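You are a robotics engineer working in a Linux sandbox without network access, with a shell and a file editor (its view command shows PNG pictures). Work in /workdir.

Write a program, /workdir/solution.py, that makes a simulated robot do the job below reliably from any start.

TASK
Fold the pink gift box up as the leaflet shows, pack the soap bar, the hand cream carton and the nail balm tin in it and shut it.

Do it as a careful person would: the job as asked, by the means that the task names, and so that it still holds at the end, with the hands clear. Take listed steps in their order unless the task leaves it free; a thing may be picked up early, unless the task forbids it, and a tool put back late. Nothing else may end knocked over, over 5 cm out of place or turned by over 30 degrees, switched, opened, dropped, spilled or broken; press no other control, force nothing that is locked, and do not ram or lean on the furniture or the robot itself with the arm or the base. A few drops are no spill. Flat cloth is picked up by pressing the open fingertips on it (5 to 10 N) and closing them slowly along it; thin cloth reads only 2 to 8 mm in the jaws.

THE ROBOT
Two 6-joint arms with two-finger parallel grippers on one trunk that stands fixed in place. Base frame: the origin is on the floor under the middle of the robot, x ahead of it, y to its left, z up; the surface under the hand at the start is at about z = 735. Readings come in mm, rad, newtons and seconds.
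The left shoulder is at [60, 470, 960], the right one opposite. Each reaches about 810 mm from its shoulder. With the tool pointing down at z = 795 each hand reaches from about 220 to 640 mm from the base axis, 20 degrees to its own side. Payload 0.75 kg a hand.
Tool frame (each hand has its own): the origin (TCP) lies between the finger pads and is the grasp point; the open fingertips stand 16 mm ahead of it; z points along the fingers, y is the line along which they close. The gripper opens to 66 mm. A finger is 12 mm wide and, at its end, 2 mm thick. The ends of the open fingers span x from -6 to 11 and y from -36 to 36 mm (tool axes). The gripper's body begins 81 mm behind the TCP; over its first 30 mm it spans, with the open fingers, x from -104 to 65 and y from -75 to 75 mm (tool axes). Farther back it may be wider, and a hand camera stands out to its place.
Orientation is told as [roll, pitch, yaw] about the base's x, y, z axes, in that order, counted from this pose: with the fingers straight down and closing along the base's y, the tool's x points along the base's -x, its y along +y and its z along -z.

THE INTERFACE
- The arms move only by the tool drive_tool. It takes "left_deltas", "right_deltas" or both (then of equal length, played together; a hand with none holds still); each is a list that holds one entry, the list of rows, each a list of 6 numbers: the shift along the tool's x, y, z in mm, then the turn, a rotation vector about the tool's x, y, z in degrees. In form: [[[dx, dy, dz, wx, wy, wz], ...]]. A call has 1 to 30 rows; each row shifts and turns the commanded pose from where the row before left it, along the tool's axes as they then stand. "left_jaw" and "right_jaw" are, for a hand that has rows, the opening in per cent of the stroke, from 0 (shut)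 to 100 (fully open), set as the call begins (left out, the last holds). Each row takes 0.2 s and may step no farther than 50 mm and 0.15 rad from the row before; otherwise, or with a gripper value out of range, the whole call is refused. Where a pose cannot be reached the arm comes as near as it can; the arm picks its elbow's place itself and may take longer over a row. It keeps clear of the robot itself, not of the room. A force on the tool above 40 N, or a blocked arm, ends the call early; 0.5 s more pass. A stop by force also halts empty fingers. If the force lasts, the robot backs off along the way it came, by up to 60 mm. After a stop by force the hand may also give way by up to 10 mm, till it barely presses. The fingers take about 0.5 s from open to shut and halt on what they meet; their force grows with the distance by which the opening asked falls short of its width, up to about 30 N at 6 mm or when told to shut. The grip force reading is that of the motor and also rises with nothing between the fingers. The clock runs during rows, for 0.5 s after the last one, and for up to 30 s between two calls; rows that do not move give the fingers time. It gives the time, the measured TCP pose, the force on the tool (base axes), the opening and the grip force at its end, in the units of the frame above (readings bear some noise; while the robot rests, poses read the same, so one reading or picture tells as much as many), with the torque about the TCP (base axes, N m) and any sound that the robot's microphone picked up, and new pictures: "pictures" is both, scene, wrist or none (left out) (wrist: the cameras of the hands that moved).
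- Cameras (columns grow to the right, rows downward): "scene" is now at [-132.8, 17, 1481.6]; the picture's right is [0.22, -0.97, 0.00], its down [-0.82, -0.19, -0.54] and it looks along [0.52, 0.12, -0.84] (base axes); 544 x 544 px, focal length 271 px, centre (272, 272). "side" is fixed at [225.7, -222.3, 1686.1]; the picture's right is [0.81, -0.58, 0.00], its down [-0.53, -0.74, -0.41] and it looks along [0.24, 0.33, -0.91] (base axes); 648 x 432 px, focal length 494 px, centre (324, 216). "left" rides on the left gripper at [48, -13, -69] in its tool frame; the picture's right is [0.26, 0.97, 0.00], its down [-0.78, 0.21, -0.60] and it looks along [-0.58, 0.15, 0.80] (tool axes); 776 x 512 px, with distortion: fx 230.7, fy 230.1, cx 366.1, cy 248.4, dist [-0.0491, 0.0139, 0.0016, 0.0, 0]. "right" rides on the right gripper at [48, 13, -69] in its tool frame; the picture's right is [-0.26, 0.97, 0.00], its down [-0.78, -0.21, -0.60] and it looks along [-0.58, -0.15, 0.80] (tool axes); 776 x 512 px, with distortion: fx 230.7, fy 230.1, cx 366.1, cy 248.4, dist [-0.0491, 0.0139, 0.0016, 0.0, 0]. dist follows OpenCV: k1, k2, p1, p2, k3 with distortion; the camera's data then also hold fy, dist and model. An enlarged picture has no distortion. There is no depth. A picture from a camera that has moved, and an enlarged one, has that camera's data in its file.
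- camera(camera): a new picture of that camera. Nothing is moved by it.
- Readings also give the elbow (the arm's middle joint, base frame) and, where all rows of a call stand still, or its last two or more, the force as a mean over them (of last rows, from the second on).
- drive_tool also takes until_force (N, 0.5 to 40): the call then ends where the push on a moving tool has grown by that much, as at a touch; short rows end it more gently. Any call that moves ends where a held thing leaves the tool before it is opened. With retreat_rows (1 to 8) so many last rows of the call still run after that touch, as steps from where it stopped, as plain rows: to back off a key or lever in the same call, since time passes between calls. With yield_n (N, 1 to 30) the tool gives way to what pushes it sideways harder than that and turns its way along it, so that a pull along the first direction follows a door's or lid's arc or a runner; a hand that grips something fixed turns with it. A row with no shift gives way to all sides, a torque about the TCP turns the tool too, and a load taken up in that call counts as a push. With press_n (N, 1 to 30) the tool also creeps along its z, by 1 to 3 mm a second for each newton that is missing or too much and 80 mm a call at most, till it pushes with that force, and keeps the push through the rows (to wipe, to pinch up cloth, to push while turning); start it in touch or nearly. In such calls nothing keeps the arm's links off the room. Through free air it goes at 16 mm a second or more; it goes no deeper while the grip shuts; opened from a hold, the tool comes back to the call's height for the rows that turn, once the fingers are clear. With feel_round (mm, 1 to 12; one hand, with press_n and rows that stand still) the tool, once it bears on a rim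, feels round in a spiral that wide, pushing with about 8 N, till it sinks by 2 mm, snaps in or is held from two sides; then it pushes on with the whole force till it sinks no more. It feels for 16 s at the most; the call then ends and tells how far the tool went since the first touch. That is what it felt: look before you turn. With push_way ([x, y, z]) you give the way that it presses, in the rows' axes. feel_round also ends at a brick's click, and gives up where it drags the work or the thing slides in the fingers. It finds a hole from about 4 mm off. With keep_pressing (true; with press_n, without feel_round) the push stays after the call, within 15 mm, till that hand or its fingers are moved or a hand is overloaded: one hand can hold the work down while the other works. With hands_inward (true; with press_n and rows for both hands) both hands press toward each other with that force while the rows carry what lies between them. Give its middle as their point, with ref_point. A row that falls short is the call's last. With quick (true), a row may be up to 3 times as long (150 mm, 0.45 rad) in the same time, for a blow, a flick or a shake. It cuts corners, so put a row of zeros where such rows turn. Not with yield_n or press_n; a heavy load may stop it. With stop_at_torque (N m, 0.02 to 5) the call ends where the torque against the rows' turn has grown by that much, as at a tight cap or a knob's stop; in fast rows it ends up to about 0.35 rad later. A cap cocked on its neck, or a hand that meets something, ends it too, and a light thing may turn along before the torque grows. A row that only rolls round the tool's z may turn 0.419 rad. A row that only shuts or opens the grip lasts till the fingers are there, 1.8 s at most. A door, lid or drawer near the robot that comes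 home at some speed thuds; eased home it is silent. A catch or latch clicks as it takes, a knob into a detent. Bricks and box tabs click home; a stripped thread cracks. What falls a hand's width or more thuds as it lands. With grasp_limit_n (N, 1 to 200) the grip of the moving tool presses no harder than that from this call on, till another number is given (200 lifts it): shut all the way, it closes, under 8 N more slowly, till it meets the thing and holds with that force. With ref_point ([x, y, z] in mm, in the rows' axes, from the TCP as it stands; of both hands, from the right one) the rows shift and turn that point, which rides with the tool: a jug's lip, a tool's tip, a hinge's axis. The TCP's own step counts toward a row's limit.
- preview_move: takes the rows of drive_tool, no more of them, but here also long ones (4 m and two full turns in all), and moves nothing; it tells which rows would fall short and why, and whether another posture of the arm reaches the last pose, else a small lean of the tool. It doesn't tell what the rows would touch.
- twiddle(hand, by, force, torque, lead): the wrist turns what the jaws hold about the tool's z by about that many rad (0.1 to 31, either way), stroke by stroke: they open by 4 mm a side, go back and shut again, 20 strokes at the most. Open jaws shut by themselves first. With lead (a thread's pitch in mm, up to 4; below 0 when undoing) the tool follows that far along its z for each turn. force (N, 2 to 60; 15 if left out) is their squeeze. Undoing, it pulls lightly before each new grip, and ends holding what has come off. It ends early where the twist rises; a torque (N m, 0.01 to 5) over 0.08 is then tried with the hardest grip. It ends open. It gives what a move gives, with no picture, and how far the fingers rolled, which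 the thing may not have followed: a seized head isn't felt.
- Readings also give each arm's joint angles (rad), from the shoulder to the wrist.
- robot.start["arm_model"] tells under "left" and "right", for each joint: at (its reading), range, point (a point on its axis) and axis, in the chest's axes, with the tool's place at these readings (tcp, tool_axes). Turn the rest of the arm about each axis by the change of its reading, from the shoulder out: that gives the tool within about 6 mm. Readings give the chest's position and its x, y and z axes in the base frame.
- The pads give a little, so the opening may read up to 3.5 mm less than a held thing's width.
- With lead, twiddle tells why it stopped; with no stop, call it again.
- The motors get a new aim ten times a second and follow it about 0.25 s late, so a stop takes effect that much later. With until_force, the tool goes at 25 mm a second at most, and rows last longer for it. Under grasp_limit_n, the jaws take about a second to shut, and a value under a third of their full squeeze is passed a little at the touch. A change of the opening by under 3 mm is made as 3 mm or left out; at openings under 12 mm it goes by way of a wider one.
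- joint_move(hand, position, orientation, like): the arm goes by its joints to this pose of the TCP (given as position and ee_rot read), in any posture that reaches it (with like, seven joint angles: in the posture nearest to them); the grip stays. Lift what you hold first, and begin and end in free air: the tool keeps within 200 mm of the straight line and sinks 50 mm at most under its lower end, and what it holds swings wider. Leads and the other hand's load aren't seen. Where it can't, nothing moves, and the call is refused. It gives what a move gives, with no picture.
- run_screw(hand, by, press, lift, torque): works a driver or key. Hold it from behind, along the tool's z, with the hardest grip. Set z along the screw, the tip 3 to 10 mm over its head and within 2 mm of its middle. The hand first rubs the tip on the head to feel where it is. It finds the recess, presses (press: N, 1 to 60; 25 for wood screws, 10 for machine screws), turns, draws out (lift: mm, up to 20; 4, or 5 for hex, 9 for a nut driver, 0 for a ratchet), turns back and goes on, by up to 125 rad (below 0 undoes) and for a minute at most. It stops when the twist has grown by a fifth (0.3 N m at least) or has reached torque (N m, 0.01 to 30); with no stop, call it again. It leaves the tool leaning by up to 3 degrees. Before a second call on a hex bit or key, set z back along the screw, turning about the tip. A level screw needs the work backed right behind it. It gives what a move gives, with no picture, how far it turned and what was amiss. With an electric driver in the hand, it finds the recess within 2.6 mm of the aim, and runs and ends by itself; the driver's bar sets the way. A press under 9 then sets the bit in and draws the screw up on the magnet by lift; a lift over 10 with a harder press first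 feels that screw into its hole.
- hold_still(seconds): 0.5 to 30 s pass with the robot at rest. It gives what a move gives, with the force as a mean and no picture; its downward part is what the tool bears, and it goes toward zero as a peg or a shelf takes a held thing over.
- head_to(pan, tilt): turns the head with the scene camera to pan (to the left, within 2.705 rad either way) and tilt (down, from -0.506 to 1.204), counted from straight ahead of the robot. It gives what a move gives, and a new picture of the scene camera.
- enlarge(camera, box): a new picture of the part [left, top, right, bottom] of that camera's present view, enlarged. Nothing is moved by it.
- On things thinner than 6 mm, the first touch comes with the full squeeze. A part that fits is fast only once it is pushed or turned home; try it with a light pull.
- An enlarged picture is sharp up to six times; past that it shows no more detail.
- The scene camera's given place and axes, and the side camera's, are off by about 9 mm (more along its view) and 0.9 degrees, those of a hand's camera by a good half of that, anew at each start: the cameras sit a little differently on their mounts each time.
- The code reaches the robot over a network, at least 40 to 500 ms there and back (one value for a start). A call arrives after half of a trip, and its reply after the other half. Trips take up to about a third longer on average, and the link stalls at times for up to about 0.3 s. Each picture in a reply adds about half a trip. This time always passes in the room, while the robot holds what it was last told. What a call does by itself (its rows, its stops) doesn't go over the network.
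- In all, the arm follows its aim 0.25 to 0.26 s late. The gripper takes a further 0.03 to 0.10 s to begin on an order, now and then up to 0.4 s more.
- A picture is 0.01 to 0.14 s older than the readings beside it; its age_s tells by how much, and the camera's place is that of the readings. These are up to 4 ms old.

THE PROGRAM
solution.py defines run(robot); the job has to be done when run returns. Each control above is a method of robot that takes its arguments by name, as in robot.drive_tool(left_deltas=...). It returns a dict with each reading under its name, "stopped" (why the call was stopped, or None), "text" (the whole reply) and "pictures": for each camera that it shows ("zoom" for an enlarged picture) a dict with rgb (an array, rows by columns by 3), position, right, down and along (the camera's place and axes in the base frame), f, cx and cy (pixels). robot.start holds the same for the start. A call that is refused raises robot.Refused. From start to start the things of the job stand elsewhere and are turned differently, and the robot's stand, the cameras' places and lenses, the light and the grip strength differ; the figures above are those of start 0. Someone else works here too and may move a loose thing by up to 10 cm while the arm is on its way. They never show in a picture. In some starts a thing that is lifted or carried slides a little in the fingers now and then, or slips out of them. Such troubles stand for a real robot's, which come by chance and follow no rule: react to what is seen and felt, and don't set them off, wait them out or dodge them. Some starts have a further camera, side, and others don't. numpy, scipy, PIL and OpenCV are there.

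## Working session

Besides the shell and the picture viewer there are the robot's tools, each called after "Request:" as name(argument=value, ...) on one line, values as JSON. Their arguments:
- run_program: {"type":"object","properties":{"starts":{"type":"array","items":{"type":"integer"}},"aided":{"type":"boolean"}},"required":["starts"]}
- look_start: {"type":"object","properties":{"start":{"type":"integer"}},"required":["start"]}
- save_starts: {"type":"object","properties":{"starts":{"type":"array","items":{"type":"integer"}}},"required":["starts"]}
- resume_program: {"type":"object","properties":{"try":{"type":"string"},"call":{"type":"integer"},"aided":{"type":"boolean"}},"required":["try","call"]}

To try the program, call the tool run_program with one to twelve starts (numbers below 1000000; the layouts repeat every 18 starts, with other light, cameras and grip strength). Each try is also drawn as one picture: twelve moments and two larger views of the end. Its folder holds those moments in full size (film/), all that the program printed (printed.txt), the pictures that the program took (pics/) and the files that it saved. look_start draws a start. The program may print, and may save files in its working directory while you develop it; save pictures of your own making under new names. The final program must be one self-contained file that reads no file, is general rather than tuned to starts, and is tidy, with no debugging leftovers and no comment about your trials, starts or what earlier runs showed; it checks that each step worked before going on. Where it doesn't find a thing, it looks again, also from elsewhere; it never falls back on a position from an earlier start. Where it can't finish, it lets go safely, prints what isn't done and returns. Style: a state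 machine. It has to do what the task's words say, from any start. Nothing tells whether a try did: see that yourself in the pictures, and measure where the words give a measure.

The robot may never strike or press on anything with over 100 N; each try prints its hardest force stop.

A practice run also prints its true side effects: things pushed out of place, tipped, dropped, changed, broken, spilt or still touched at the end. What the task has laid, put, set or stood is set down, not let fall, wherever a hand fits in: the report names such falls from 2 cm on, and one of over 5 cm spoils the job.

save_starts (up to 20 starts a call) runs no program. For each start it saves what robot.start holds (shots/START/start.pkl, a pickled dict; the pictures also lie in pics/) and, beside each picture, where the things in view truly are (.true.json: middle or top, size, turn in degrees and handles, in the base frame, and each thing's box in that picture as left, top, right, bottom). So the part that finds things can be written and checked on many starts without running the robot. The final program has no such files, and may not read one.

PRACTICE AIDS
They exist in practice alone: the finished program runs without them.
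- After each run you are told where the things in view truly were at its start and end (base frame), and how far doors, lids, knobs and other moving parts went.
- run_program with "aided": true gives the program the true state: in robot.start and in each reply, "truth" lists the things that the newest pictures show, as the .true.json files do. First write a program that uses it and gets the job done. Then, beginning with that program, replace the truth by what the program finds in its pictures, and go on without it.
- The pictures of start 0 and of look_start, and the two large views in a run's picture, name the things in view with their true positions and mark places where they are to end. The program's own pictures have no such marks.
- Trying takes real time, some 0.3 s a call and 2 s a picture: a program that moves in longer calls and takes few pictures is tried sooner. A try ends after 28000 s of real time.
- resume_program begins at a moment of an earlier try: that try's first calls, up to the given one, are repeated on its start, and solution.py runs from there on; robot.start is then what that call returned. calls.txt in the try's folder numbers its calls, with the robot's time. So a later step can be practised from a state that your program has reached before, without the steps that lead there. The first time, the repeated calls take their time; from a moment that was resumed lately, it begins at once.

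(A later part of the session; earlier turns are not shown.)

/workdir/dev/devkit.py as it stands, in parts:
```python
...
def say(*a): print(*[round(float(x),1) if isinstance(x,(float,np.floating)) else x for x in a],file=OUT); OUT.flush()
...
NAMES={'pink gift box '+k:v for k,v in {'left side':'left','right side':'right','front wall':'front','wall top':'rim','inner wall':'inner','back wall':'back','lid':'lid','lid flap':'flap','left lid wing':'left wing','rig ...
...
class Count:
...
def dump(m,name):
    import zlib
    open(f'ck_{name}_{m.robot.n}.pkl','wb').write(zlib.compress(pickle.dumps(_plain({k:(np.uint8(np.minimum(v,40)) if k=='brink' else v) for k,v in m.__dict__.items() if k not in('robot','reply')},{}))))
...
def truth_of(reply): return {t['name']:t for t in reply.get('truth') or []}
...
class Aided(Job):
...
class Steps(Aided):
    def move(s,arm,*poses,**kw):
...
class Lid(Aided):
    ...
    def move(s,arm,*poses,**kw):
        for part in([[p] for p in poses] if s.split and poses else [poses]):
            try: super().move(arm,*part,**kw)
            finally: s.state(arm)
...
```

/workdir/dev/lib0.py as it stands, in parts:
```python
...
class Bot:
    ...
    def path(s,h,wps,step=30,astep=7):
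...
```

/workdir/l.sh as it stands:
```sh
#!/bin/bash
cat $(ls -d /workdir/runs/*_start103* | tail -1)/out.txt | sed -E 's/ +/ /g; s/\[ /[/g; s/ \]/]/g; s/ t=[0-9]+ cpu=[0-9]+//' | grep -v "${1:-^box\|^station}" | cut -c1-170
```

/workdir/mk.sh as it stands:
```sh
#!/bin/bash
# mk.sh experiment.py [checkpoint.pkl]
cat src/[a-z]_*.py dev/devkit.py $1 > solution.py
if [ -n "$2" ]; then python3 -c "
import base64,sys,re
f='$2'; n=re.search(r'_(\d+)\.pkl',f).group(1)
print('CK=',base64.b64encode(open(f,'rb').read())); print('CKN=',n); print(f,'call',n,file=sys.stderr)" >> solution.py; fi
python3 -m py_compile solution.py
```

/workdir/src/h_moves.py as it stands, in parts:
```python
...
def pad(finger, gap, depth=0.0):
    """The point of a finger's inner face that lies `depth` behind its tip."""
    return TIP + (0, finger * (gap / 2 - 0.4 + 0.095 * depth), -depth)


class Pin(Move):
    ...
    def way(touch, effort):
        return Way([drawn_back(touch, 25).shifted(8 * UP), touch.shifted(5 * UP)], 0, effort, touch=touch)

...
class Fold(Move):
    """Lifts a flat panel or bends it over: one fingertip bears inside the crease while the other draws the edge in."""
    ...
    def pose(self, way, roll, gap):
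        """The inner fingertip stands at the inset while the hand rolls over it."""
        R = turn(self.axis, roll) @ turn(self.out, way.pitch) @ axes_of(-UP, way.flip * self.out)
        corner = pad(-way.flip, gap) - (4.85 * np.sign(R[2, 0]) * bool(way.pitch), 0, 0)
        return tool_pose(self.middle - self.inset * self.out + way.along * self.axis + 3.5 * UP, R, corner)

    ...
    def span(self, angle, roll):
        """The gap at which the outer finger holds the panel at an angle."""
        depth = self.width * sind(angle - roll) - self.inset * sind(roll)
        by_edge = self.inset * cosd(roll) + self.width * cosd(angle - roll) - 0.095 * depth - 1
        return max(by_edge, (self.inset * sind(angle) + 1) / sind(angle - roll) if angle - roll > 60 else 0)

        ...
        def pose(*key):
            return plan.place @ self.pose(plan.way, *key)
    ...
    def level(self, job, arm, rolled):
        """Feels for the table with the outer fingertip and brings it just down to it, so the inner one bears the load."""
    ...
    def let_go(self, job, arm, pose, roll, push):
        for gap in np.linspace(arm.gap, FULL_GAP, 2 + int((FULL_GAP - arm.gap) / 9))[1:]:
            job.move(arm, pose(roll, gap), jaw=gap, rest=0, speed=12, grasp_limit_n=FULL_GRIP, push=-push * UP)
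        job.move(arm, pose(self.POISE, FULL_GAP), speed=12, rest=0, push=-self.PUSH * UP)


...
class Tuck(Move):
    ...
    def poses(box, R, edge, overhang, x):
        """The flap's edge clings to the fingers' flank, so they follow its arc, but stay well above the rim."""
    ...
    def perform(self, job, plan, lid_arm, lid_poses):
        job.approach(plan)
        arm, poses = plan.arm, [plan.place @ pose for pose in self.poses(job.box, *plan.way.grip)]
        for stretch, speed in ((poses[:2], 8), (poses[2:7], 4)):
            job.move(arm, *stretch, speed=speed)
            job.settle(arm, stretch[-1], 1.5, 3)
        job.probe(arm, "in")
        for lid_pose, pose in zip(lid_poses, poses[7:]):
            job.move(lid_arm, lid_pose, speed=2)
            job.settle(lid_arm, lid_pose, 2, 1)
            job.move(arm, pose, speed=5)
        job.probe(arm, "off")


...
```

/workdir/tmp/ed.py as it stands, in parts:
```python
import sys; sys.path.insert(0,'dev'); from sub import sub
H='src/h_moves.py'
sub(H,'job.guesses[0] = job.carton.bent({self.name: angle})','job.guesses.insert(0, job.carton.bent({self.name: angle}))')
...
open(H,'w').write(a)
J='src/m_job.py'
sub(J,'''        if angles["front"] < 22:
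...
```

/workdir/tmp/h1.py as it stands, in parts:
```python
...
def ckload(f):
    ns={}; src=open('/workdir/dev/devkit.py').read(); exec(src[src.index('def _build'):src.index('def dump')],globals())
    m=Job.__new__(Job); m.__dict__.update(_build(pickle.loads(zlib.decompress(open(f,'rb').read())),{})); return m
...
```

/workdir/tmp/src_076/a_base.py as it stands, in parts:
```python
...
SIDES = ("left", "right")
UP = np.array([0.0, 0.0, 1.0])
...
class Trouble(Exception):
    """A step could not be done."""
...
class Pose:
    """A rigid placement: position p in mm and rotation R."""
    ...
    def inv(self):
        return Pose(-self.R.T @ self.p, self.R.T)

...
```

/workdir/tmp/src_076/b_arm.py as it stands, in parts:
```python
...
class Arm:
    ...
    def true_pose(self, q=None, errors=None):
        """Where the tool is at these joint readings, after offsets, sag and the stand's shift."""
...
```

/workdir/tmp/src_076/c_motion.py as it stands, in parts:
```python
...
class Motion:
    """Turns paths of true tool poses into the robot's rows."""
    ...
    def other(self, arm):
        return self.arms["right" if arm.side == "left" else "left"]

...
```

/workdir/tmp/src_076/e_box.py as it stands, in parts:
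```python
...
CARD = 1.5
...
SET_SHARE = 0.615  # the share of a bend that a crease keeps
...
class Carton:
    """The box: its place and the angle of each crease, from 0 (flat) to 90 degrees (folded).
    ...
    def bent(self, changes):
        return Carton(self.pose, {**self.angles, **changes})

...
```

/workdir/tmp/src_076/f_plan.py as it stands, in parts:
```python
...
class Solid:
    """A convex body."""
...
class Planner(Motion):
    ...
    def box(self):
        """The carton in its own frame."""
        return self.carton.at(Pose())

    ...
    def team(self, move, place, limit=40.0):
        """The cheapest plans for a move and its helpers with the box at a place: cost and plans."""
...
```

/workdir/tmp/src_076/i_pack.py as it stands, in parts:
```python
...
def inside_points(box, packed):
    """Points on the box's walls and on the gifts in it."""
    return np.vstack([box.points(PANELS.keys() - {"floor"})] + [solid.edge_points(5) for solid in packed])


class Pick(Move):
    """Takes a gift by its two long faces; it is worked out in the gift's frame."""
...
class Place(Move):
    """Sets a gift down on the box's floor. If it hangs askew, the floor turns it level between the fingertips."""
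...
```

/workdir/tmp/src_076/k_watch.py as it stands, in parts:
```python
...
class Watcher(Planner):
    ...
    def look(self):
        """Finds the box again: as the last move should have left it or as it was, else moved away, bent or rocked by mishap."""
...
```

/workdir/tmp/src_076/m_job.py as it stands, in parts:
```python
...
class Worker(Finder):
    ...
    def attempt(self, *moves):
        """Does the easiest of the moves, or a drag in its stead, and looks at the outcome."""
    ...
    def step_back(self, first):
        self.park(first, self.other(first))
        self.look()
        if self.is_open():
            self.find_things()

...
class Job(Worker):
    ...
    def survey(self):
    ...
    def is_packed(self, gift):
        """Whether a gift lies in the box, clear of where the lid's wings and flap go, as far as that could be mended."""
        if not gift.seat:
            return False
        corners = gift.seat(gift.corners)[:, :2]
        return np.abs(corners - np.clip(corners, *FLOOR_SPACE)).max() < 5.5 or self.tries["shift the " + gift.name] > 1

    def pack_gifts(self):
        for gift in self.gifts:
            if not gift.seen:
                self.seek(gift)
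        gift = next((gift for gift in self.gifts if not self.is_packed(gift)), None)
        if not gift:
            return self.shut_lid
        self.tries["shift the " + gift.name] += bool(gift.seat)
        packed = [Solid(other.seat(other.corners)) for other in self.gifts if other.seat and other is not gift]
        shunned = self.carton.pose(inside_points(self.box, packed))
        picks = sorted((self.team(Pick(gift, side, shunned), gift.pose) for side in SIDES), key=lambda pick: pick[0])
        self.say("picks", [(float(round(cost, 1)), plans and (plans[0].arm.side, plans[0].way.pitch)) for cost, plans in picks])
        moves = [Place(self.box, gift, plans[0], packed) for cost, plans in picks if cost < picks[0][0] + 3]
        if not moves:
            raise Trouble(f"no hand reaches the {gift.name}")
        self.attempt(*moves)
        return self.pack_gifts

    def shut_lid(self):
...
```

```bash
cd /workdir && python3 - <<'E'
import sys
sys.path.insert(0,'dev'); from sub import sub
sub('src/h_moves.py','for stretch, speed in ((poses[:2], 8), (poses[2:7], 4)):','for stretch, speed in ((poses[:2], 8), (poses[2:5], 4), (poses[5:7], 3)):')
sub('src/m_job.py','''        gift = next((gift for gift in self.gifts if not self.is_packed(gift)), None)
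        if not gift:
            return self.shut_lid
        self.tries["shift the " + gift.name] += bool(gift.seat)
        packed = [Solid(other.seat(other.corners)) for other in self.gifts if other.seat and other is not gift]
        shunned = self.carton.pose(inside_points(self.box, packed))
        picks = sorted((self.team(Pick(gift, side, shunned), gift.pose) for side in SIDES), key=lambda pick: pick[0])
        self.say("picks", [(float(round(cost, 1)), plans and (plans[0].arm.side, plans[0].way.pitch)) for cost, plans in picks])
        moves = [Place(self.box, gift, plans[0], packed) for cost, plans in picks if cost < picks[0][0] + 3]
        if not moves:
            raise Trouble(f"no hand reaches the {gift.name}")
        self.attempt(*moves)
        return self.pack_gifts
''','''        loose = [gift for gift in self.gifts if not self.is_packed(gift)]
        if not loose:
            return self.shut_lid
        moves = next(filter(None, map(self.packing_moves, loose)), None)  # one that is hemmed in waits for its neighbour
        if not moves:
            raise Trouble(f"no hand reaches the {loose[0].name}")
        self.attempt(*moves)
        return self.pack_gifts
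''')
sub('src/m_job.py','''    def pack_gifts(self):''','''    def packing_moves(self, gift):
        """The moves that would pack a gift, one for each hand that can pick it up well."""
        self.tries["shift the " + gift.name] += bool(gift.seat)
        packed = [Solid(other.seat(other.corners)) for other in self.gifts if other.seat and other is not gift]
        shunned = self.carton.pose(inside_points(self.box, packed))
        picks = sorted((self.team(Pick(gift, side, shunned), gift.pose) for side in SIDES), key=lambda pick: pick[0])
        self.say("picks", [(float(round(cost, 1)), plans and (plans[0].arm.side, plans[0].way.pitch)) for cost, plans in picks])
        return [Place(self.box, gift, plans[0], packed) for cost, plans in picks if cost < picks[0][0] + 3]

    def pack_gifts(self):''')
E
cat > dev/e10.py <<'E'
def fold_probe(j,name):
    key={v:k for k,v in NAMES.items()}[name]
    old=Fold.roll_up
    def roll_up(s,job,arm,pose,angle):
        def where():
            P=job.carton.pose.inv()@arm.true_pose()
            return sorted([(round(float((P(pad(f,arm.gap))-s.middle)@s.out),1),round(float(P(pad(f,arm.gap))[2]),1)) for f in(1,-1)])
        a=where(); f0=arm.force[2]; r=old(s,job,arm,pose,angle); b=where(); f=arm.force[2]; job.robot.camera(camera=arm.side)
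        say('   up',a,b,'Fz',f0,f,'true',truth_of(job.robot.last).get(key,{}).get('now')); return r
    Fold.roll_up=roll_up
    try: j.attempt(Fold(j.box,name,112,22))
    except Trouble as e: say('TROUBLE',e); j.step_back(j.let_go())
    finally: Fold.roll_up=old
def run(robot):
    j=Aided(Count(robot))
    try:
        j.survey(); j.look(); dump(j,'surveyed')
        for i in range(2):
            if j.carton.angles['flap']<12: fold_probe(j,'flap')
    except Exception: say(traceback.format_exc()[-900:])
E
cat > tmp/x18.py <<'E'
from h1 import *
Motion.say=lambda *a:None
for r in('071_start87','066_start63','070_start73','071_start97','070_start75','070_start78'):
    j=ckload(sorted(glob.glob(f'/workdir/runs/{r}/ck_fold_side_walls_*.pkl'),key=lambda f:int(f.split('_')[-1][:-4]))[0])
    for n in('flap','left wing','right wing'):
        c,ps=j.team(Fold(j.box,n,112,22),j.carton.pose); print(r,n,round(c,1),ps and (ps[0].arm.side,ps[0].way.pitch,ps[0].way.along,ps[0].path[1].round(2)))
j=ckload('/workdir/runs/071_start87/ck_fold_wings_and_flap_781.pkl'); c,ps=j.team(Fold(j.box,'flap',112,22),j.carton.pose); print(c,ps[0].path[1].round(2))
E
cd tmp && python3 x18.py; cd ..; ./mk.sh dev/e10.py
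```

```text
071_start87 flap 5.0 ('left', 0, 30, array([ 0.2,  0.9,  1.2,  0.1,  1. , -0.8]))
071_start87 left wing 0.2 ('left', 0, 0, array([ 0.1,  0.5,  1.9,  0.1,  0.7, -2.5]))
071_start87 right wing 3.7 ('left', 0, 0, array([0.4, 0.9, 1.1, 0.1, 1.1, 0.9]))
066_start63 flap 1.2 ('left', -12, 0, array([ 0.5,  0.9,  1.1,  0.1,  0.9, -0.6]))
066_start63 left wing 2.0 ('left', -24, 0, array([ 0.7,  0.7,  1.8, -0.7,  0.7, -1.3]))
066_start63 right wing inf []
070_start73 flap 2.0 ('left', -12, 0, array([ 0.4,  1. ,  1. ,  0.1,  1. , -0.8]))
070_start73 left wing 1.7 ('left', -24, 0, array([ 0.6,  0.7,  1.8, -0.7,  0.6, -1.6]))
070_start73 right wing inf []
071_start97 flap 0.8 ('left', 0, 0, array([ 0.1,  0.5,  1.9, -0. ,  0.7, -0.3]))
071_start97 left wing 0.7 ('left', 12, 0, array([0. , 0.4, 2.3, 0.3, 0.6, 0.8]))
071_start97 right wing 4.5 ('left', -24, 0, array([ 0.1,  0.8,  1.4, -2.7, -1.1,  1. ]))
070_start75 flap 1.0 ('left', 0, 0, array([ 0.6,  1. ,  1. , -0. ,  1.1, -0.3]))
070_start75 left wing 2.4 ('left', -24, 0, array([ 0.8,  0.7,  1.8, -0.6,  0.8, -1.2]))
070_start75 right wing inf []
070_start78 flap 0.6 ('left', 0, 0, array([ 0.5,  0.9,  1.1,  0. ,  1.1, -0.5]))
070_start78 left wing 0.5 ('left', -12, 0, array([ 0.6,  0.6,  1.9, -0.3,  0.7, -1.7]))
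070_start78 right wing 10.4 ('left', 24, 0, array([ 0.8,  1.2,  0.7, -0.4,  1.2, -1.6]))
1.4267174047989277 [ 0.1  0.7  1.6 -0.1  1.  -0.6]
```

Request:
run_program(starts=[105,69,63,73,97], aided=true)

```text
start 105: the program ran to its end; ended at 193 s after 108 calls; force stops 0; side effects: none; picture: runs/081_start105/film.png
truly, at the start (base frame, mm): pink gift box middle [360.0, 236.0, 736.0], turned -55.0 degrees; soap bar middle [477.0, -120.0, 749.0], turned -26.0 degrees; pink gift box inside top [361.0, 237.0, 737.0], turned -55.0 degrees; hand cream carton middle [575.0, -129.0, 749.0], turned 56.0 degrees; nail balm tin middle [524.0, -44.0, 748.0], turned -32.0 degrees; gift goods tray middle [531.0, -101.0, 739.0], turned -32.0 degrees; pink gift box right front ear middle [353.0, 95.0, 736.0], turned to -0.0 degrees (shut 90.0, open 0.0); pink gift box front wall middle [289.0, 187.0, 736.0], turned to -0.0 degrees (shut 90.0, open 0.0); pink gift box wall top middle [266.0, 171.0, 736.0], turned to -0.0 degrees (shut 90.0, open 0.0); pink gift box inner wall middle [243.0, 155.0, 736.0], turned to -0.0 degrees (shut 90.0, open 0.0); pink gift box right side middle [424.0, 144.0, 736.0], turned to -0.0 degrees (shut 90.0, open 0.0); pink gift box left front ear middle [225.0, 278.0, 736.0], turned to -0.0 degrees (shut 90.0, open 0.0); pink gift box back wall middle [430.0, 285.0, 736.0], turned to -0.0 degrees (shut 90.0, open 0.0); pink gift box right back ear middle [493.0, 194.0, 736.0], turned to 0.0 degrees (shut 90.0, open 0.0); pink gift box left side middle [295.0, 328.0, 736.0], turned to -0.0 degrees (shut 90.0, open 0.0); pink gift box left back ear middle [365.0, 377.0, 736.0], turned to 0.0 degrees (shut 90.0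, open 0.0)
truly, at the end (base frame, mm): pink gift box middle [346.0, 222.0, 736.0], turned -54.0 degrees; soap bar middle [477.0, -120.0, 749.0], turned -26.0 degrees; pink gift box inside top [347.0, 222.0, 737.0], turned -54.0 degrees; hand cream carton middle [575.0, -129.0, 749.0], turned 56.0 degrees; nail balm tin middle [524.0, -44.0, 748.0], turned -32.0 degrees; pink gift box left back ear middle [348.0, 362.0, 736.0], turned to -0.0 degrees (shut 90.0, open 0.0); pink gift box left lid wing middle [423.0, 405.0, 736.0], turned to 0.1 degrees (shut 90.0, open 0.0); pink gift box left side middle [279.0, 312.0, 736.0], turned to 0.0 degrees (shut 90.0, open 0.0); pink gift box back wall middle [415.0, 272.0, 736.0], turned to -0.0 degrees (shut 90.0, open 0.0); pink gift box lid middle [481.0, 321.0, 736.0], turned to 0.0 degrees (shut 90.0, open 0.0); pink gift box lid flap middle [539.0, 364.0, 750.0], turned to 39.9 degrees (shut 90.0, open 0.0); pink gift box left front ear middle [210.0, 260.0, 736.0], turned to 0.0 degrees (shut 90.0, open 0.0); pink gift box front wall middle [277.0, 171.0, 736.0], turned to 0.0 degrees (shut 90.0, open 0.0); gift box leaflet middle [672.0, 440.0, 868.0], turned -51.0 degrees; pink gift box right lid wing middle [544.0, 241.0, 736.0], turned to 0.1 degrees (shut 90.0, open 0.0); pink gift box wall top middle [254.0, 154.0, 736.0], turned to 0.0 degrees (shut 90.0, open 0.0)
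truly, parts that move: pink gift box right front ear turns from 90 (shut) to 0 (open) degrees: -0 at the start, -0 to -0 on the way, -0 at the end; pink gift box front wall turns from 90 (shut) to 0 (open) degrees: -0 at the start, -0 to -0 on the way, 0 at the end; pink gift box wall top turns from 90 (shut) to 0 (open) degrees: -0 at the start, -0 to -0 on the way, 0 at the end; pink gift box inner wall turns from 90 (shut) to 0 (open) degrees: -0 at the start, -0 to -0 on the way, -0 at the end; pink gift box right side turns from 90 (shut) to 0 (open) degrees: -0 at the start, -0 to -0 on the way, 0 at the end; pink gift box left front ear turns from 90 (shut) to 0 (open) degrees: -0 at the start, -0 to -0 on the way, 0 at the end; pink gift box back wall turns from 90 (shut) to 0 (open) degrees: -0 at the start, -0 to 0.1 on the way, -0 at the end; pink gift box right back ear turns from 90 (shut) to 0 (open) degrees: 0 at the start, 0 to 0 on the way, -0 at the end

start 69: the program ran to its end; ended at 102 s after 54 calls; force stops 0; side effects: none; picture: runs/081_start69/film.png
truly, at the start (base frame, mm): pink gift box middle [360.0, 236.0, 736.0], turned -55.0 degrees; soap bar middle [477.0, -120.0, 749.0], turned -26.0 degrees; pink gift box inside top [361.0, 237.0, 737.0], turned -55.0 degrees; hand cream carton middle [575.0, -129.0, 749.0], turned 56.0 degrees; nail balm tin middle [524.0, -44.0, 748.0], turned -32.0 degrees; pink gift box right side middle [424.0, 144.0, 736.0], turned to -0.0 degrees (shut 90.0, open 0.0); pink gift box front wall middle [289.0, 187.0, 736.0], turned to -0.0 degrees (shut 90.0, open 0.0); pink gift box right front ear middle [353.0, 95.0, 736.0], turned to -0.0 degrees (shut 90.0, open 0.0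); pink gift box wall top middle [266.0, 171.0, 736.0], turned to -0.0 degrees (shut 90.0, open 0.0); pink gift box back wall middle [430.0, 285.0, 736.0], turned to -0.0 degrees (shut 90.0, open 0.0); pink gift box right back ear middle [493.0, 194.0, 736.0], turned to 0.0 degrees (shut 90.0, open 0.0); pink gift box inner wall middle [243.0, 155.0, 736.0], turned to -0.0 degrees (shut 90.0, open 0.0); pink gift box left side middle [295.0, 328.0, 736.0], turned to -0.0 degrees (shut 90.0, open 0.0); pink gift box left front ear middle [225.0, 278.0, 736.0], turned to -0.0 degrees (shut 90.0, open 0.0); pink gift box lid middle [497.0, 333.0, 736.0], turned to -0.0 degrees (shut 90.0, open 0.0); pink gift box left back ear middle [365.0, 377.0, 736.0], turned to 0.0 degrees (shut 90.0, open 0.0)
truly, at the end (base frame, mm): pink gift box middle [360.0, 236.0, 736.0], turned -55.0 degrees; soap bar middle [477.0, -120.0, 749.0], turned -26.0 degrees; pink gift box inside top [361.0, 237.0, 737.0], turned -55.0 degrees; hand cream carton middle [575.0, -129.0, 749.0], turned 56.0 degrees; nail balm tin middle [524.0, -44.0, 748.0], turned -32.0 degrees; pink gift box left back ear middle [365.0, 377.0, 736.0], turned to 0.0 degrees (shut 90.0, open 0.0); pink gift box left side middle [295.0, 328.0, 736.0], turned to -0.0 degrees (shut 90.0, open 0.0); pink gift box left lid wing middle [441.0, 418.0, 736.0], turned to 0.0 degrees (shut 90.0, open 0.0); pink gift box back wall middle [430.0, 285.0, 736.0], turned to -0.0 degrees (shut 90.0, open 0.0); pink gift box left front ear middle [225.0, 278.0, 736.0], turned to -0.0 degrees (shut 90.0, open 0.0); pink gift box lid middle [497.0, 333.0, 736.0], turned to -0.0 degrees (shut 90.0, open 0.0); pink gift box front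 wall middle [289.0, 187.0, 736.0], turned to -0.0 degrees (shut 90.0, open 0.0); pink gift box lid flap middle [561.0, 377.0, 736.0], turned to -0.0 degrees (shut 90.0, open 0.0); pink gift box wall top middle [266.0, 171.0, 736.0], turned to -0.0 degrees (shut 90.0, open 0.0); pink gift box inner wall middle [243.0, 155.0, 736.0], turned to -0.0 degrees (shut 90.0, open 0.0); pink gift box right back ear middle [493.0, 194.0, 736.0], turned to 0.0 degrees (shut 90.0, open 0.0)
truly, parts that move: pink gift box right side turns from 90 (shut) to 0 (open) degrees: -0 at the start, -0 to -0 on the way, -0 at the end; pink gift box front wall turns from 90 (shut) to 0 (open) degrees: -0 at the start, -0 to -0 on the way, -0 at the end; pink gift box right front ear turns from 90 (shut) to 0 (open) degrees: -0 at the start, -0 to -0 on the way, -0 at the end; pink gift box wall top turns from 90 (shut) to 0 (open) degrees: -0 at the start, -0 to -0 on the way, -0 at the end; pink gift box back wall turns from 90 (shut) to 0 (open) degrees: -0 at the start, -0 to -0 on the way, -0 at the end; pink gift box right back ear turns from 90 (shut) to 0 (open) degrees: 0 at the start, 0 to 0 on the way, 0 at the end; pink gift box inner wall turns from 90 (shut) to 0 (open) degrees: -0 at the start, -0 to -0 on the way, -0 at the end; pink gift box left side turns from 90 (shut) to 0 (open) degrees: -0 at the start, -0 to -0 on the way, -0 at the end

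start 63: the program ran to its end; ended at 294 s after 158 calls; force stops 0; side effects: none; picture: runs/081_start63/film.png
truly, at the start (base frame, mm): pink gift box middle [354.0, 65.0, 736.0], turned -58.0 degrees; soap bar middle [428.0, -264.0, 749.0], turned -79.0 degrees; pink gift box inside top [355.0, 66.0, 737.0], turned -58.0 degrees; hand cream carton middle [480.0, -347.0, 749.0], turned 3.0 degrees; nail balm tin middle [518.0, -256.0, 748.0], turned -85.0 degrees; pink gift box front wall middle [281.0, 19.0, 736.0], turned to -0.0 degrees (shut 90.0, open 0.0); pink gift box right side middle [414.0, -30.0, 736.0], turned to -0.0 degrees (shut 90.0, open 0.0); pink gift box wall top middle [257.0, 4.0, 736.0], turned to -0.0 degrees (shut 90.0, open 0.0); pink gift box right front ear middle [340.0, -76.0, 736.0], turned to -0.0 degrees (shut 90.0, open 0.0); pink gift box back wall middle [427.0, 110.0, 736.0], turned to -0.0 degrees (shut 90.0, open 0.0); pink gift box inner wall middle [234.0, -10.0, 736.0], turned to -0.0 degrees (shut 90.0, open 0.0); gift goods tray middle [476.0, -296.0, 739.0], turned -85.0 degrees; pink gift box right back ear middle [485.0, 15.0, 736.0], turned to 0.0 degrees (shut 90.0, open 0.0); pink gift box left side middle [295.0, 160.0, 736.0], turned to -0.0 degrees (shut 90.0, open 0.0); pink gift box left front ear middle [221.0, 114.0, 736.0], turned to -0.0 degrees (shut 90.0, open 0.0); pink gift box left back ear middle [367.0, 205.0, 736.0], turned to 0.0 degrees (shut 90.0, open 0.0)
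truly, at the end (base frame, mm): pink gift box middle [340.0, 53.0, 736.0], turned -56.0 degrees; soap bar middle [428.0, -264.0, 749.0], turned -79.0 degrees; pink gift box inside top [341.0, 54.0, 737.0], turned -56.0 degrees; hand cream carton middle [480.0, -347.0, 749.0], turned 3.0 degrees; nail balm tin middle [518.0, -256.0, 748.0], turned -85.0 degrees; gift goods tray middle [476.0, -296.0, 739.0], turned -85.0 degrees; pink gift box left lid wing middle [424.0, 233.0, 736.0], turned to 0.1 degrees (shut 90.0, open 0.0); pink gift box left back ear middle [348.0, 193.0, 736.0], turned to -0.0 degrees (shut 90.0, open 0.0); pink gift box left side middle [277.0, 146.0, 736.0], turned to 0.0 degrees (shut 90.0, open 0.0); pink gift box lid flap middle [541.0, 190.0, 746.0], turned to 25.8 degrees (shut 90.0, open 0.0); pink gift box lid middle [479.0, 147.0, 736.0], turned to 0.0 degrees (shut 90.0, open 0.0); pink gift box back wall middle [411.0, 101.0, 736.0], turned to -0.0 degrees (shut 90.0, open 0.0); pink gift box right front ear middle [331.0, -88.0, 736.0], turned to 0.0 degrees (shut 90.0, open 0.0); pink gift box left front ear middle [206.0, 97.0, 736.0], turned to 0.0 degrees (shut 90.0, open 0.0)
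truly, parts that move: pink gift box front wall turns from 90 (shut) to 0 (open) degrees: -0 at the start, -0 to -0 on the way, 0 at the end; pink gift box right side turns from 90 (shut) to 0 (open) degrees: -0 at the start, -0 to -0 on the way, 0 at the end; pink gift box wall top turns from 90 (shut) to 0 (open) degrees: -0 at the start, -0 to -0 on the way, -0 at the end; pink gift box right front ear turns from 90 (shut) to 0 (open) degrees: -0 at the start, -0 to -0 on the way, 0 at the end; pink gift box back wall turns from 90 (shut) to 0 (open) degrees: -0 at the start, -0.1 to 0.1 on the way, -0 at the end; pink gift box inner wall turns from 90 (shut) to 0 (open) degrees: -0 at the start, -0 to -0 on the way, -0 at the end; pink gift box right back ear turns from 90 (shut) to 0 (open) degrees: 0 at the start, 0 to 0 on the way, -0 at the end; pink gift box left side turns from 90 (shut) to 0 (open) degrees: -0 at the start, -0 to -0 on the way, 0 at the end

start 73: the program ran to its end; ended at 259 s after 135 calls; force stops 0; side effects: none; picture: runs/081_start73/film.png
truly, at the start (base frame, mm): pink gift box middle [359.0, 99.0, 736.0], turned -65.0 degrees; soap bar middle [534.0, -245.0, 749.0], turned -14.0 degrees; pink gift box inside top [360.0, 100.0, 737.0], turned -65.0 degrees; hand cream carton middle [632.0, -233.0, 749.0], turned 68.0 degrees; nail balm tin middle [565.0, -161.0, 748.0], turned -20.0 degrees; pink gift box back wall middle [437.0, 135.0, 736.0], turned to -0.0 degrees (shut 90.0, open 0.0); pink gift box right side middle [406.0, -3.0, 736.0], turned to -0.0 degrees (shut 90.0, open 0.0); pink gift box right back ear middle [483.0, 33.0, 736.0], turned to 0.0 degrees (shut 90.0, open 0.0); pink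 gift box left side middle [312.0, 201.0, 736.0], turned to -0.0 degrees (shut 90.0, open 0.0); pink gift box left back ear middle [389.0, 236.0, 736.0], turned to 0.0 degrees (shut 90.0, open 0.0); pink gift box lid middle [511.0, 170.0, 736.0], turned to -0.0 degrees (shut 90.0, open 0.0); pink gift box front wall middle [281.0, 63.0, 736.0], turned to -0.0 degrees (shut 90.0, open 0.0); pink gift box wall top middle [256.0, 51.0, 736.0], turned to -0.0 degrees (shut 90.0, open 0.0); pink gift box right lid wing middle [557.0, 79.0, 736.0], turned to 0.0 degrees (shut 90.0, open 0.0); pink gift box left lid wing middle [471.0, 263.0, 736.0], turned to 0.0 degrees (shut 90.0, open 0.0); pink gift box right front ear middle [328.0, -39.0, 736.0], turned to -0.0 degrees (shut 90.0, open 0.0)
truly, at the end (base frame, mm): pink gift box middle [356.0, 94.0, 736.0], turned -64.0 degrees; soap bar middle [534.0, -245.0, 749.0], turned -14.0 degrees; pink gift box inside top [357.0, 94.0, 737.0], turned -64.0 degrees; hand cream carton middle [632.0, -233.0, 749.0], turned 68.0 degrees; nail balm tin middle [565.0, -161.0, 748.0], turned -20.0 degrees; pink gift box left back ear middle [384.0, 231.0, 736.0], turned to 0.0 degrees (shut 90.0, open 0.0); pink gift box left lid wing middle [466.0, 259.0, 736.0], turned to 0.1 degrees (shut 90.0, open 0.0); pink gift box left side middle [308.0, 195.0, 736.0], turned to 0.0 degrees (shut 90.0, open 0.0); pink gift box left front ear middle [230.0, 157.0, 736.0], turned to 0.0 degrees (shut 90.0, open 0.0); pink gift box back wall middle [433.0, 131.0, 736.0], turned to -0.0 degrees (shut 90.0, open 0.0); pink gift box lid middle [507.0, 166.0, 736.0], turned to 0.0 degrees (shut 90.0, open 0.0); gift goods tray middle [583.0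, -215.0, 739.0], turned -20.0 degrees; pink gift box lid flap middle [577.0, 200.0, 736.0], turned to 0.1 degrees (shut 90.0, open 0.0); gift box leaflet middle [717.0, 299.0, 868.0], turned -66.0 degrees
truly, parts that move: pink gift box back wall turns from 90 (shut) to 0 (open) degrees: -0 at the start, -0.1 to -0 on the way, -0 at the end; pink gift box right side turns from 90 (shut) to 0 (open) degrees: -0 at the start, -0 to -0 on the way, 0 at the end; pink gift box right back ear turns from 90 (shut) to 0 (open) degrees: 0 at the start, 0 to 0 on the way, -0 at the end; pink gift box left side turns from 90 (shut) to 0 (open) degrees: -0 at the start, -0 to -0 on the way, 0 at the end; pink gift box left back ear turns from 90 (shut) to 0 (open) degrees: 0 at the start, 0 to 0 on the way, 0 at the end; pink gift box lid turns from 90 (shut) to 0 (open) degrees: -0 at the start, -0 to -0 on the way, 0 at the end; pink gift box front wall turns from 90 (shut) to 0 (open) degrees: -0 at the start, -0 to -0 on the way, 0 at the end; pink gift box wall top turns from 90 (shut) to 0 (open) degrees: -0 at the start, -0 to -0 on the way, -0 at the end

start 97: the program ran to its end; ended at 255 s after 150 calls; force stops 0; side effects: none; picture: runs/081_start97/film.png
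truly, at the start (base frame, mm): pink gift box middle [329.0, 217.0, 736.0], turned -31.0 degrees; soap bar middle [606.0, 38.0, 749.0], turned 174.0 degrees; pink gift box inside top [330.0, 218.0, 737.0], turned -31.0 degrees; hand cream carton middle [510.0, 13.0, 749.0], turned -104.0 degrees; nail balm tin middle [587.0, -50.0, 748.0], turned 168.0 degrees; pink gift box back wall middle [373.0, 291.0, 736.0], turned to -0.0 degrees (shut 90.0, open 0.0); pink gift box lid middle [415.0, 362.0, 736.0], turned to -0.0 degrees (shut 90.0, open 0.0); pink gift box right front ear middle [381.0, 86.0, 736.0], turned to -0.0 degrees (shut 90.0, open 0.0); pink gift box right back ear middle [469.0, 234.0, 736.0], turned to 0.0 degrees (shut 90.0, open 0.0); pink gift box left back ear middle [276.0, 347.0, 736.0], turned to 0.0 degrees (shut 90.0, open 0.0); pink gift box right side middle [426.0, 160.0, 736.0], turned to -0.0 degrees (shut 90.0, open 0.0); pink gift box inner wall middle [257.0, 95.0, 736.0], turned to -0.0 degrees (shut 90.0, open 0.0); pink gift box right lid wing middle [504.0, 313.0, 736.0], turned to 0.0 degrees (shut 90.0, open 0.0); pink gift box left side middle [233.0, 275.0, 736.0], turned to -0.0 degrees (shut 90.0, open 0.0); pink gift box left lid wing middle [329.0, 416.0, 736.0], turned to 0.0 degrees (shut 90.0, open 0.0); pink gift box wall top middle [271.0, 119.0, 736.0], turned to -0.0 degrees (shut 90.0, open 0.0)
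truly, at the end (base frame, mm): pink gift box middle [319.0, 197.0, 736.0], turned -29.0 degrees; soap bar middle [606.0, 38.0, 749.0], turned 174.0 degrees; pink gift box inside top [319.0, 198.0, 737.0], turned -29.0 degrees; hand cream carton middle [510.0, 13.0, 749.0], turned -104.0 degrees; nail balm tin middle [587.0, -50.0, 748.0], turned 168.0 degrees; pink gift box left lid wing middle [312.0, 396.0, 736.0], turned to 0.1 degrees (shut 90.0, open 0.0); pink gift box lid flap middle [436.0, 411.0, 745.0], turned to 22.9 degrees (shut 90.0, open 0.0); pink gift box lid middle [399.0, 344.0, 736.0], turned to -0.3 degrees (shut 90.0, open 0.0); pink gift box left back ear middle [262.0, 325.0, 736.0], turned to -0.0 degrees (shut 90.0, open 0.0); pink gift box back wall middle [360.0, 272.0, 736.0], turned to -0.0 degrees (shut 90.0, open 0.0); pink gift box right lid wing middle [490.0, 298.0, 736.0], turned to 0.1 degrees (shut 90.0, open 0.0); pink gift box left side middle [220.0, 251.0, 736.0], turned to 0.0 degrees (shut 90.0, open 0.0); pink gift box right back ear middle [457.0, 218.0, 736.0], turned to 0.0 degrees (shut 90.0, open 0.0); gift box leaflet middle [680.0, 427.0, 868.0], turned -53.0 degrees; pink gift box left front ear middle [179.0, 175.0, 736.0], turned to 0.1 degrees (shut 90.0, open 0.0); pink gift box right side middle [417.0, 143.0, 736.0], turned to 0.0 degrees (shut 90.0, open 0.0)
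truly, parts that move: pink gift box back wall turns from 90 (shut) to 0 (open) degrees: -0 at the start, -0.1 to 0.1 on the way, -0 at the end; pink gift box lid turns from 90 (shut) to 0 (open) degrees: -0 at the start, -0.5 to -0 on the way, -0.3 at the end; pink gift box right front ear turns from 90 (shut) to 0 (open) degrees: -0 at the start, -0 to -0 on the way, -0 at the end; pink gift box right back ear turns from 90 (shut) to 0 (open) degrees: 0 at the start, 0 to 0 on the way, 0 at the end; pink gift box left back ear turns from 90 (shut) to 0 (open) degrees: 0 at the start, 0 to 0 on the way, -0 at the end; pink gift box right side turns from 90 (shut) to 0 (open) degrees: -0 at the start, -0 to -0 on the way, 0 at the end; pink gift box inner wall turns from 90 (shut) to 0 (open) degrees: -0 at the start, -0 to -0 on the way, -0 at the end; pink gift box right lid wing turns from 90 (shut) to 0 (open) degrees: 0 at the start, 0 to 0.1 on the way, 0.1 at the end
```

```bash
cd /workdir; for s in 105 69 63 73 97; do echo "== $s"; grep -v "^cal\|^\[\|search\|scene\|costs" runs/081_start$s/out.txt | sed -E 's/ +/ /g; s/t=[0-9]+ cpu=[0-9]+//' | cut -c1-130; done
```

```text
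== 105
 -> moved [ 0.1 0.1 -0. ] 0.95 | err [ 0.1 0.1 -0. ] 
 50  fold the flap left 5.2 {'along': 30, 'pitch': 0, 'flip': 1} [ 30 243 4] [0. 0.]
level -1.8 0.0
stroke 15.1 0 59.4 60.9
 up [(-14.0, 1.2), (46.0, -1.0)] [(-16.6, 2.8), (27.4, 33.0)] Fz 23.2 20.7 true 50.8
stroke 15.1 21.9 54.5 47.0
 up [(-12.3, 1.5), (33.8, 4.4)] [(-13.0, 2.6), (21.0, 26.4)] Fz 19.4 18.9 true 56.9
stroke 15.1 34 49.3 39.7
 up [(-12.6, 1.4), (26.2, 3.6)] [(-14.6, 2.8), (15.7, 24.3)] Fz 25.9 21.8 true 59.9
stroke 15.1 34 49.3 38.3
 up [(-16.0, 0.5), (21.5, 2.5)] [(-16.9, 2.3), (8.6, 20.0)] Fz 23.7 23.3 true 75.7
 -> moved [ 4.3 -19.4 1.4] 0.97 fla=34 | err [-0.1 0.1 -0.1] fla=-6
== 69
 -> moved [ 0. 0.3 -0. ] 0.93 | err [ 0. 0.3 -0. ] 
TROUBLE no hand can fold the flap
 -> moved [ 0. -0.2 -0. ] 0.93 | err [ 0.1 0.2 -0. ] 
TROUBLE no hand can fold the flap
 -> moved [-0. 0.1 -0. ] 0.93 | err [ 0. 0.3 -0. ] 
== 63
 -> moved [ 0.1 0.2 -0. ] 0.97 | err [ 0.1 0.2 -0. ] 
 60  fold the flap left 1.2 {'along': 0, 'pitch': -12, 'flip': 1} [ 5 243 5] [0.2 0. ]
level -1.2 -0.0
stroke 14.7 0 59.0 61.6
 up [(-13.8, 2.5), (47.0, 0.4)] [(-15.7, 3.9), (18.0, 26.9)] Fz 22.0 20.2 true 0.1
stroke 14.7 21.8 54.2 40.9
 up [(-14.9, 3.0), (25.1, 5.1)] [(-16.6, 3.5), (12.5, 23.8)] Fz 26.5 22.9 true 0.1
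 -> moved [ 1. -2.3 0.3] 0.97 | err [ 0.1 -0.3 -0.1] 
 98  fold the flap left 1.2 {'along': 0, 'pitch': -12, 'flip': 1} [ 5 243 5] [0.2 0. ]
level -2.4 0.0
stroke 15.1 1.5 59.3 47.5
 up [(-0.2, 2.8), (46.4, 1.0)] [(-4.7, 2.9), (31.5, 28.1)] Fz 21.1 20.5 true 39.6
stroke 15.1 22.9 54.2 44.9
 up [(-6.6, 2.7), (37.4, 5.2)] [(-6.1, 4.0), (27.2, 27.6)] Fz 24.2 24.1 true 49.7
stroke 15.1 34 49.2 42.2
 up [(-8.4, 3.1), (32.9, 5.7)] [(-9.4, 3.3), (23.9, 26.5)] Fz 24.7 23.2 true 51.6
stroke 15.1 34 49.2 41.6
 up [(-11.1, 3.2), (29.6, 5.8)] [(-12.6, 4.0), (19.3, 26.5)] Fz 23.5 21.2 true 56.4
 -> moved [ 1.7 -17.1 1.8] 0.91 fla=31 | err [ 0.3 -0.7 0.1] fla=5
== 73
 -> moved [ 0.1 0.2 -0. ] 0.96 | err [ 0.1 0.2 -0. ] 
 50  fold the flap left 2.0 {'along': 0, 'pitch': -12, 'flip': 1} [ 5 243 5] [0.2 0. ]
level -1.3 0.0
stroke 14.9 0 59.2 61.0
 up [(-13.4, 2.2), (46.8, 0.3)] [(-16.4, 3.5), (19.5, 27.5)] Fz 24.3 18.7 true 0.1
stroke 14.9 21.8 54.3 43.2
 up [(-16.5, 2.6), (25.8, 4.8)] [(-17.3, 3.9), (12.8, 24.8)] Fz 27.9 22.6 true 0.1
stroke 14.9 34 49.0 34.3
 up [(-17.2, 2.5), (16.2, 4.1)] [(-18.6, 3.7), (7.3, 21.8)] Fz 28.8 23.1 true 0.1
 -> moved [ 1.7 -3.7 0.4] 0.96 | err [-0. 0. -0.] 
 98  fold the flap left 1.9 {'along': 0, 'pitch': -12, 'flip': 1} [ 5 243 5] [0.2 0. ]
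level -0.9 0.1
stroke 15.5 1.7 59.6 61.8
 up [(-14.5, 1.9), (46.5, 0.1)] [(-16.0, 3.2), (19.5, 27.2)] Fz 23.3 19.5 true 0.1
stroke 15.5 23.2 54.4 38.6
 up [(-15.8, 2.1), (22.0, 4.0)] [(-17.5, 2.9), (11.8, 23.4)] Fz 29.8 22.5 true 0.1
 -> moved [ 1.5 -1.9 0.2] 0.96 | err [-0.2 -0.1 -0. ] 
== 97
 -> moved [ 0.2 0.1 -0.1] 0.96 | err [ 0.2 0.1 -0.1] 
 50  fold the flap left 0.8 {'along': 0, 'pitch': 0, 'flip': 1} [ 0 243 4] [0. 0.]
level -1.8 -0.0
stroke 13.9 0 58.2 60.1
 up [(-13.3, 2.0), (45.9, -0.1)] [(-13.7, 2.3), (20.6, 26.0)] Fz 18.2 13.2 true 0.1
stroke 13.9 21.4 53.5 40.9
 up [(-15.9, 1.5), (24.1, 3.7)] [(-16.4, 2.2), (12.1, 22.2)] Fz 22.5 23.6 true 0.1
 -> moved [-0.9 -5.1 0.3] 0.95 | err [ 0.4 -0.4 -0. ] 
 90  fold the flap left 0.8 {'along': 0, 'pitch': 0, 'flip': 1} [ 0 243 4] [0. 0.]
level -2.5 0.2
stroke 12.9 1.7 57.1 49.6
 up [(-3.8, 1.6), (44.9, -0.5)] [(-2.0, 2.5), (32.3, 26.9)] Fz 19.0 15.8 true 38.7
stroke 12.9 22.0 52.3 43.1
 up [(-10.0, 1.7), (32.2, 4.5)] [(-10.8, 2.1), (22.8, 25.9)] Fz 20.4 26.0 true 48.3
stroke 12.9 34 47.1 40.9
 up [(-12.9, 1.8), (27.1, 4.4)] [(-13.0, 2.8), (19.1, 25.8)] Fz 19.5 27.3 true 54.5
stroke 12.9 34 47.1 40.9
 up [(-14.4, 1.8), (25.6, 4.3)] [(-14.5, 2.3), (17.6, 25.2)] Fz 20.9 27.8 true 54.6
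 -> moved [ 2.4 -18.1 1.6] 0.96 fla=24 | err [ 0.4 0.4 -0. ] 
```

```bash
cd /workdir && cat > dev/e10.py <<'E'
def stroke(j,name,pinch,push):
    key={v:k for k,v in NAMES.items()}[name]; got=[]
    def lift(s,job,arm,pose):
        gap=s.span(0,0)
        job.move(arm,pose(s.POISE,gap+3),speed=1.5,jaw=gap+3,grasp_limit_n=pinch)
        s.pinch=push-9
        s.level(job,arm,lambda roll:pose(roll,gap+3))
        job.move(arm,jaw=gap-16,rest=2,push=-push*UP)
        g=arm.gap-gap; f=arm.force[2]; s.roll_up(job,arm,pose,0); job.robot.camera(camera=arm.side)
        got.append(truth_of(job.robot.last).get(key,{}).get('now',0)); say('TRY',name,pinch,push,'slide',g,'Fz',f,'true',got[0])
        job.move(arm,pose(s.SLACK,arm.gap),speed=12,rest=0,push=-s.PUSH*UP); s.let_go(job,arm,pose,s.SLACK,10)
        job.guesses.insert(0,job.carton.bent({s.name:22}))
    Fold.lift=lift
    j.attempt(Fold(j.box.bent({name:0}),name,112,22)); return got[0]>20
def run(robot):
    j=Aided(Count(robot))
    try:
        j.survey(); j.look(); dump(j,'surveyed')
        for pinch,push in((10.5,17.5),(13,19)):
            if stroke(j,'flap',pinch,push): break
    except Exception: say(traceback.format_exc()[-900:])
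E
./mk.sh dev/e10.py; python3 - <<'E'
import sys; sys.path.insert(0,'/workdir/tmp')
from h1 import *
for n in('left','left wing','flap'):
    f=Fold(Carton(Pose()),n,112,22); print(n,f.pinch,f.width,f.inset)
print(CARD,SET_SHARE)
E
```

```text
left 7.268571428571429 52.5 9.071949425384872
left wing 6.951428571428572 45.0 14
flap 8.485714285714286 45.30000000000001 14
1.5 0.615
```

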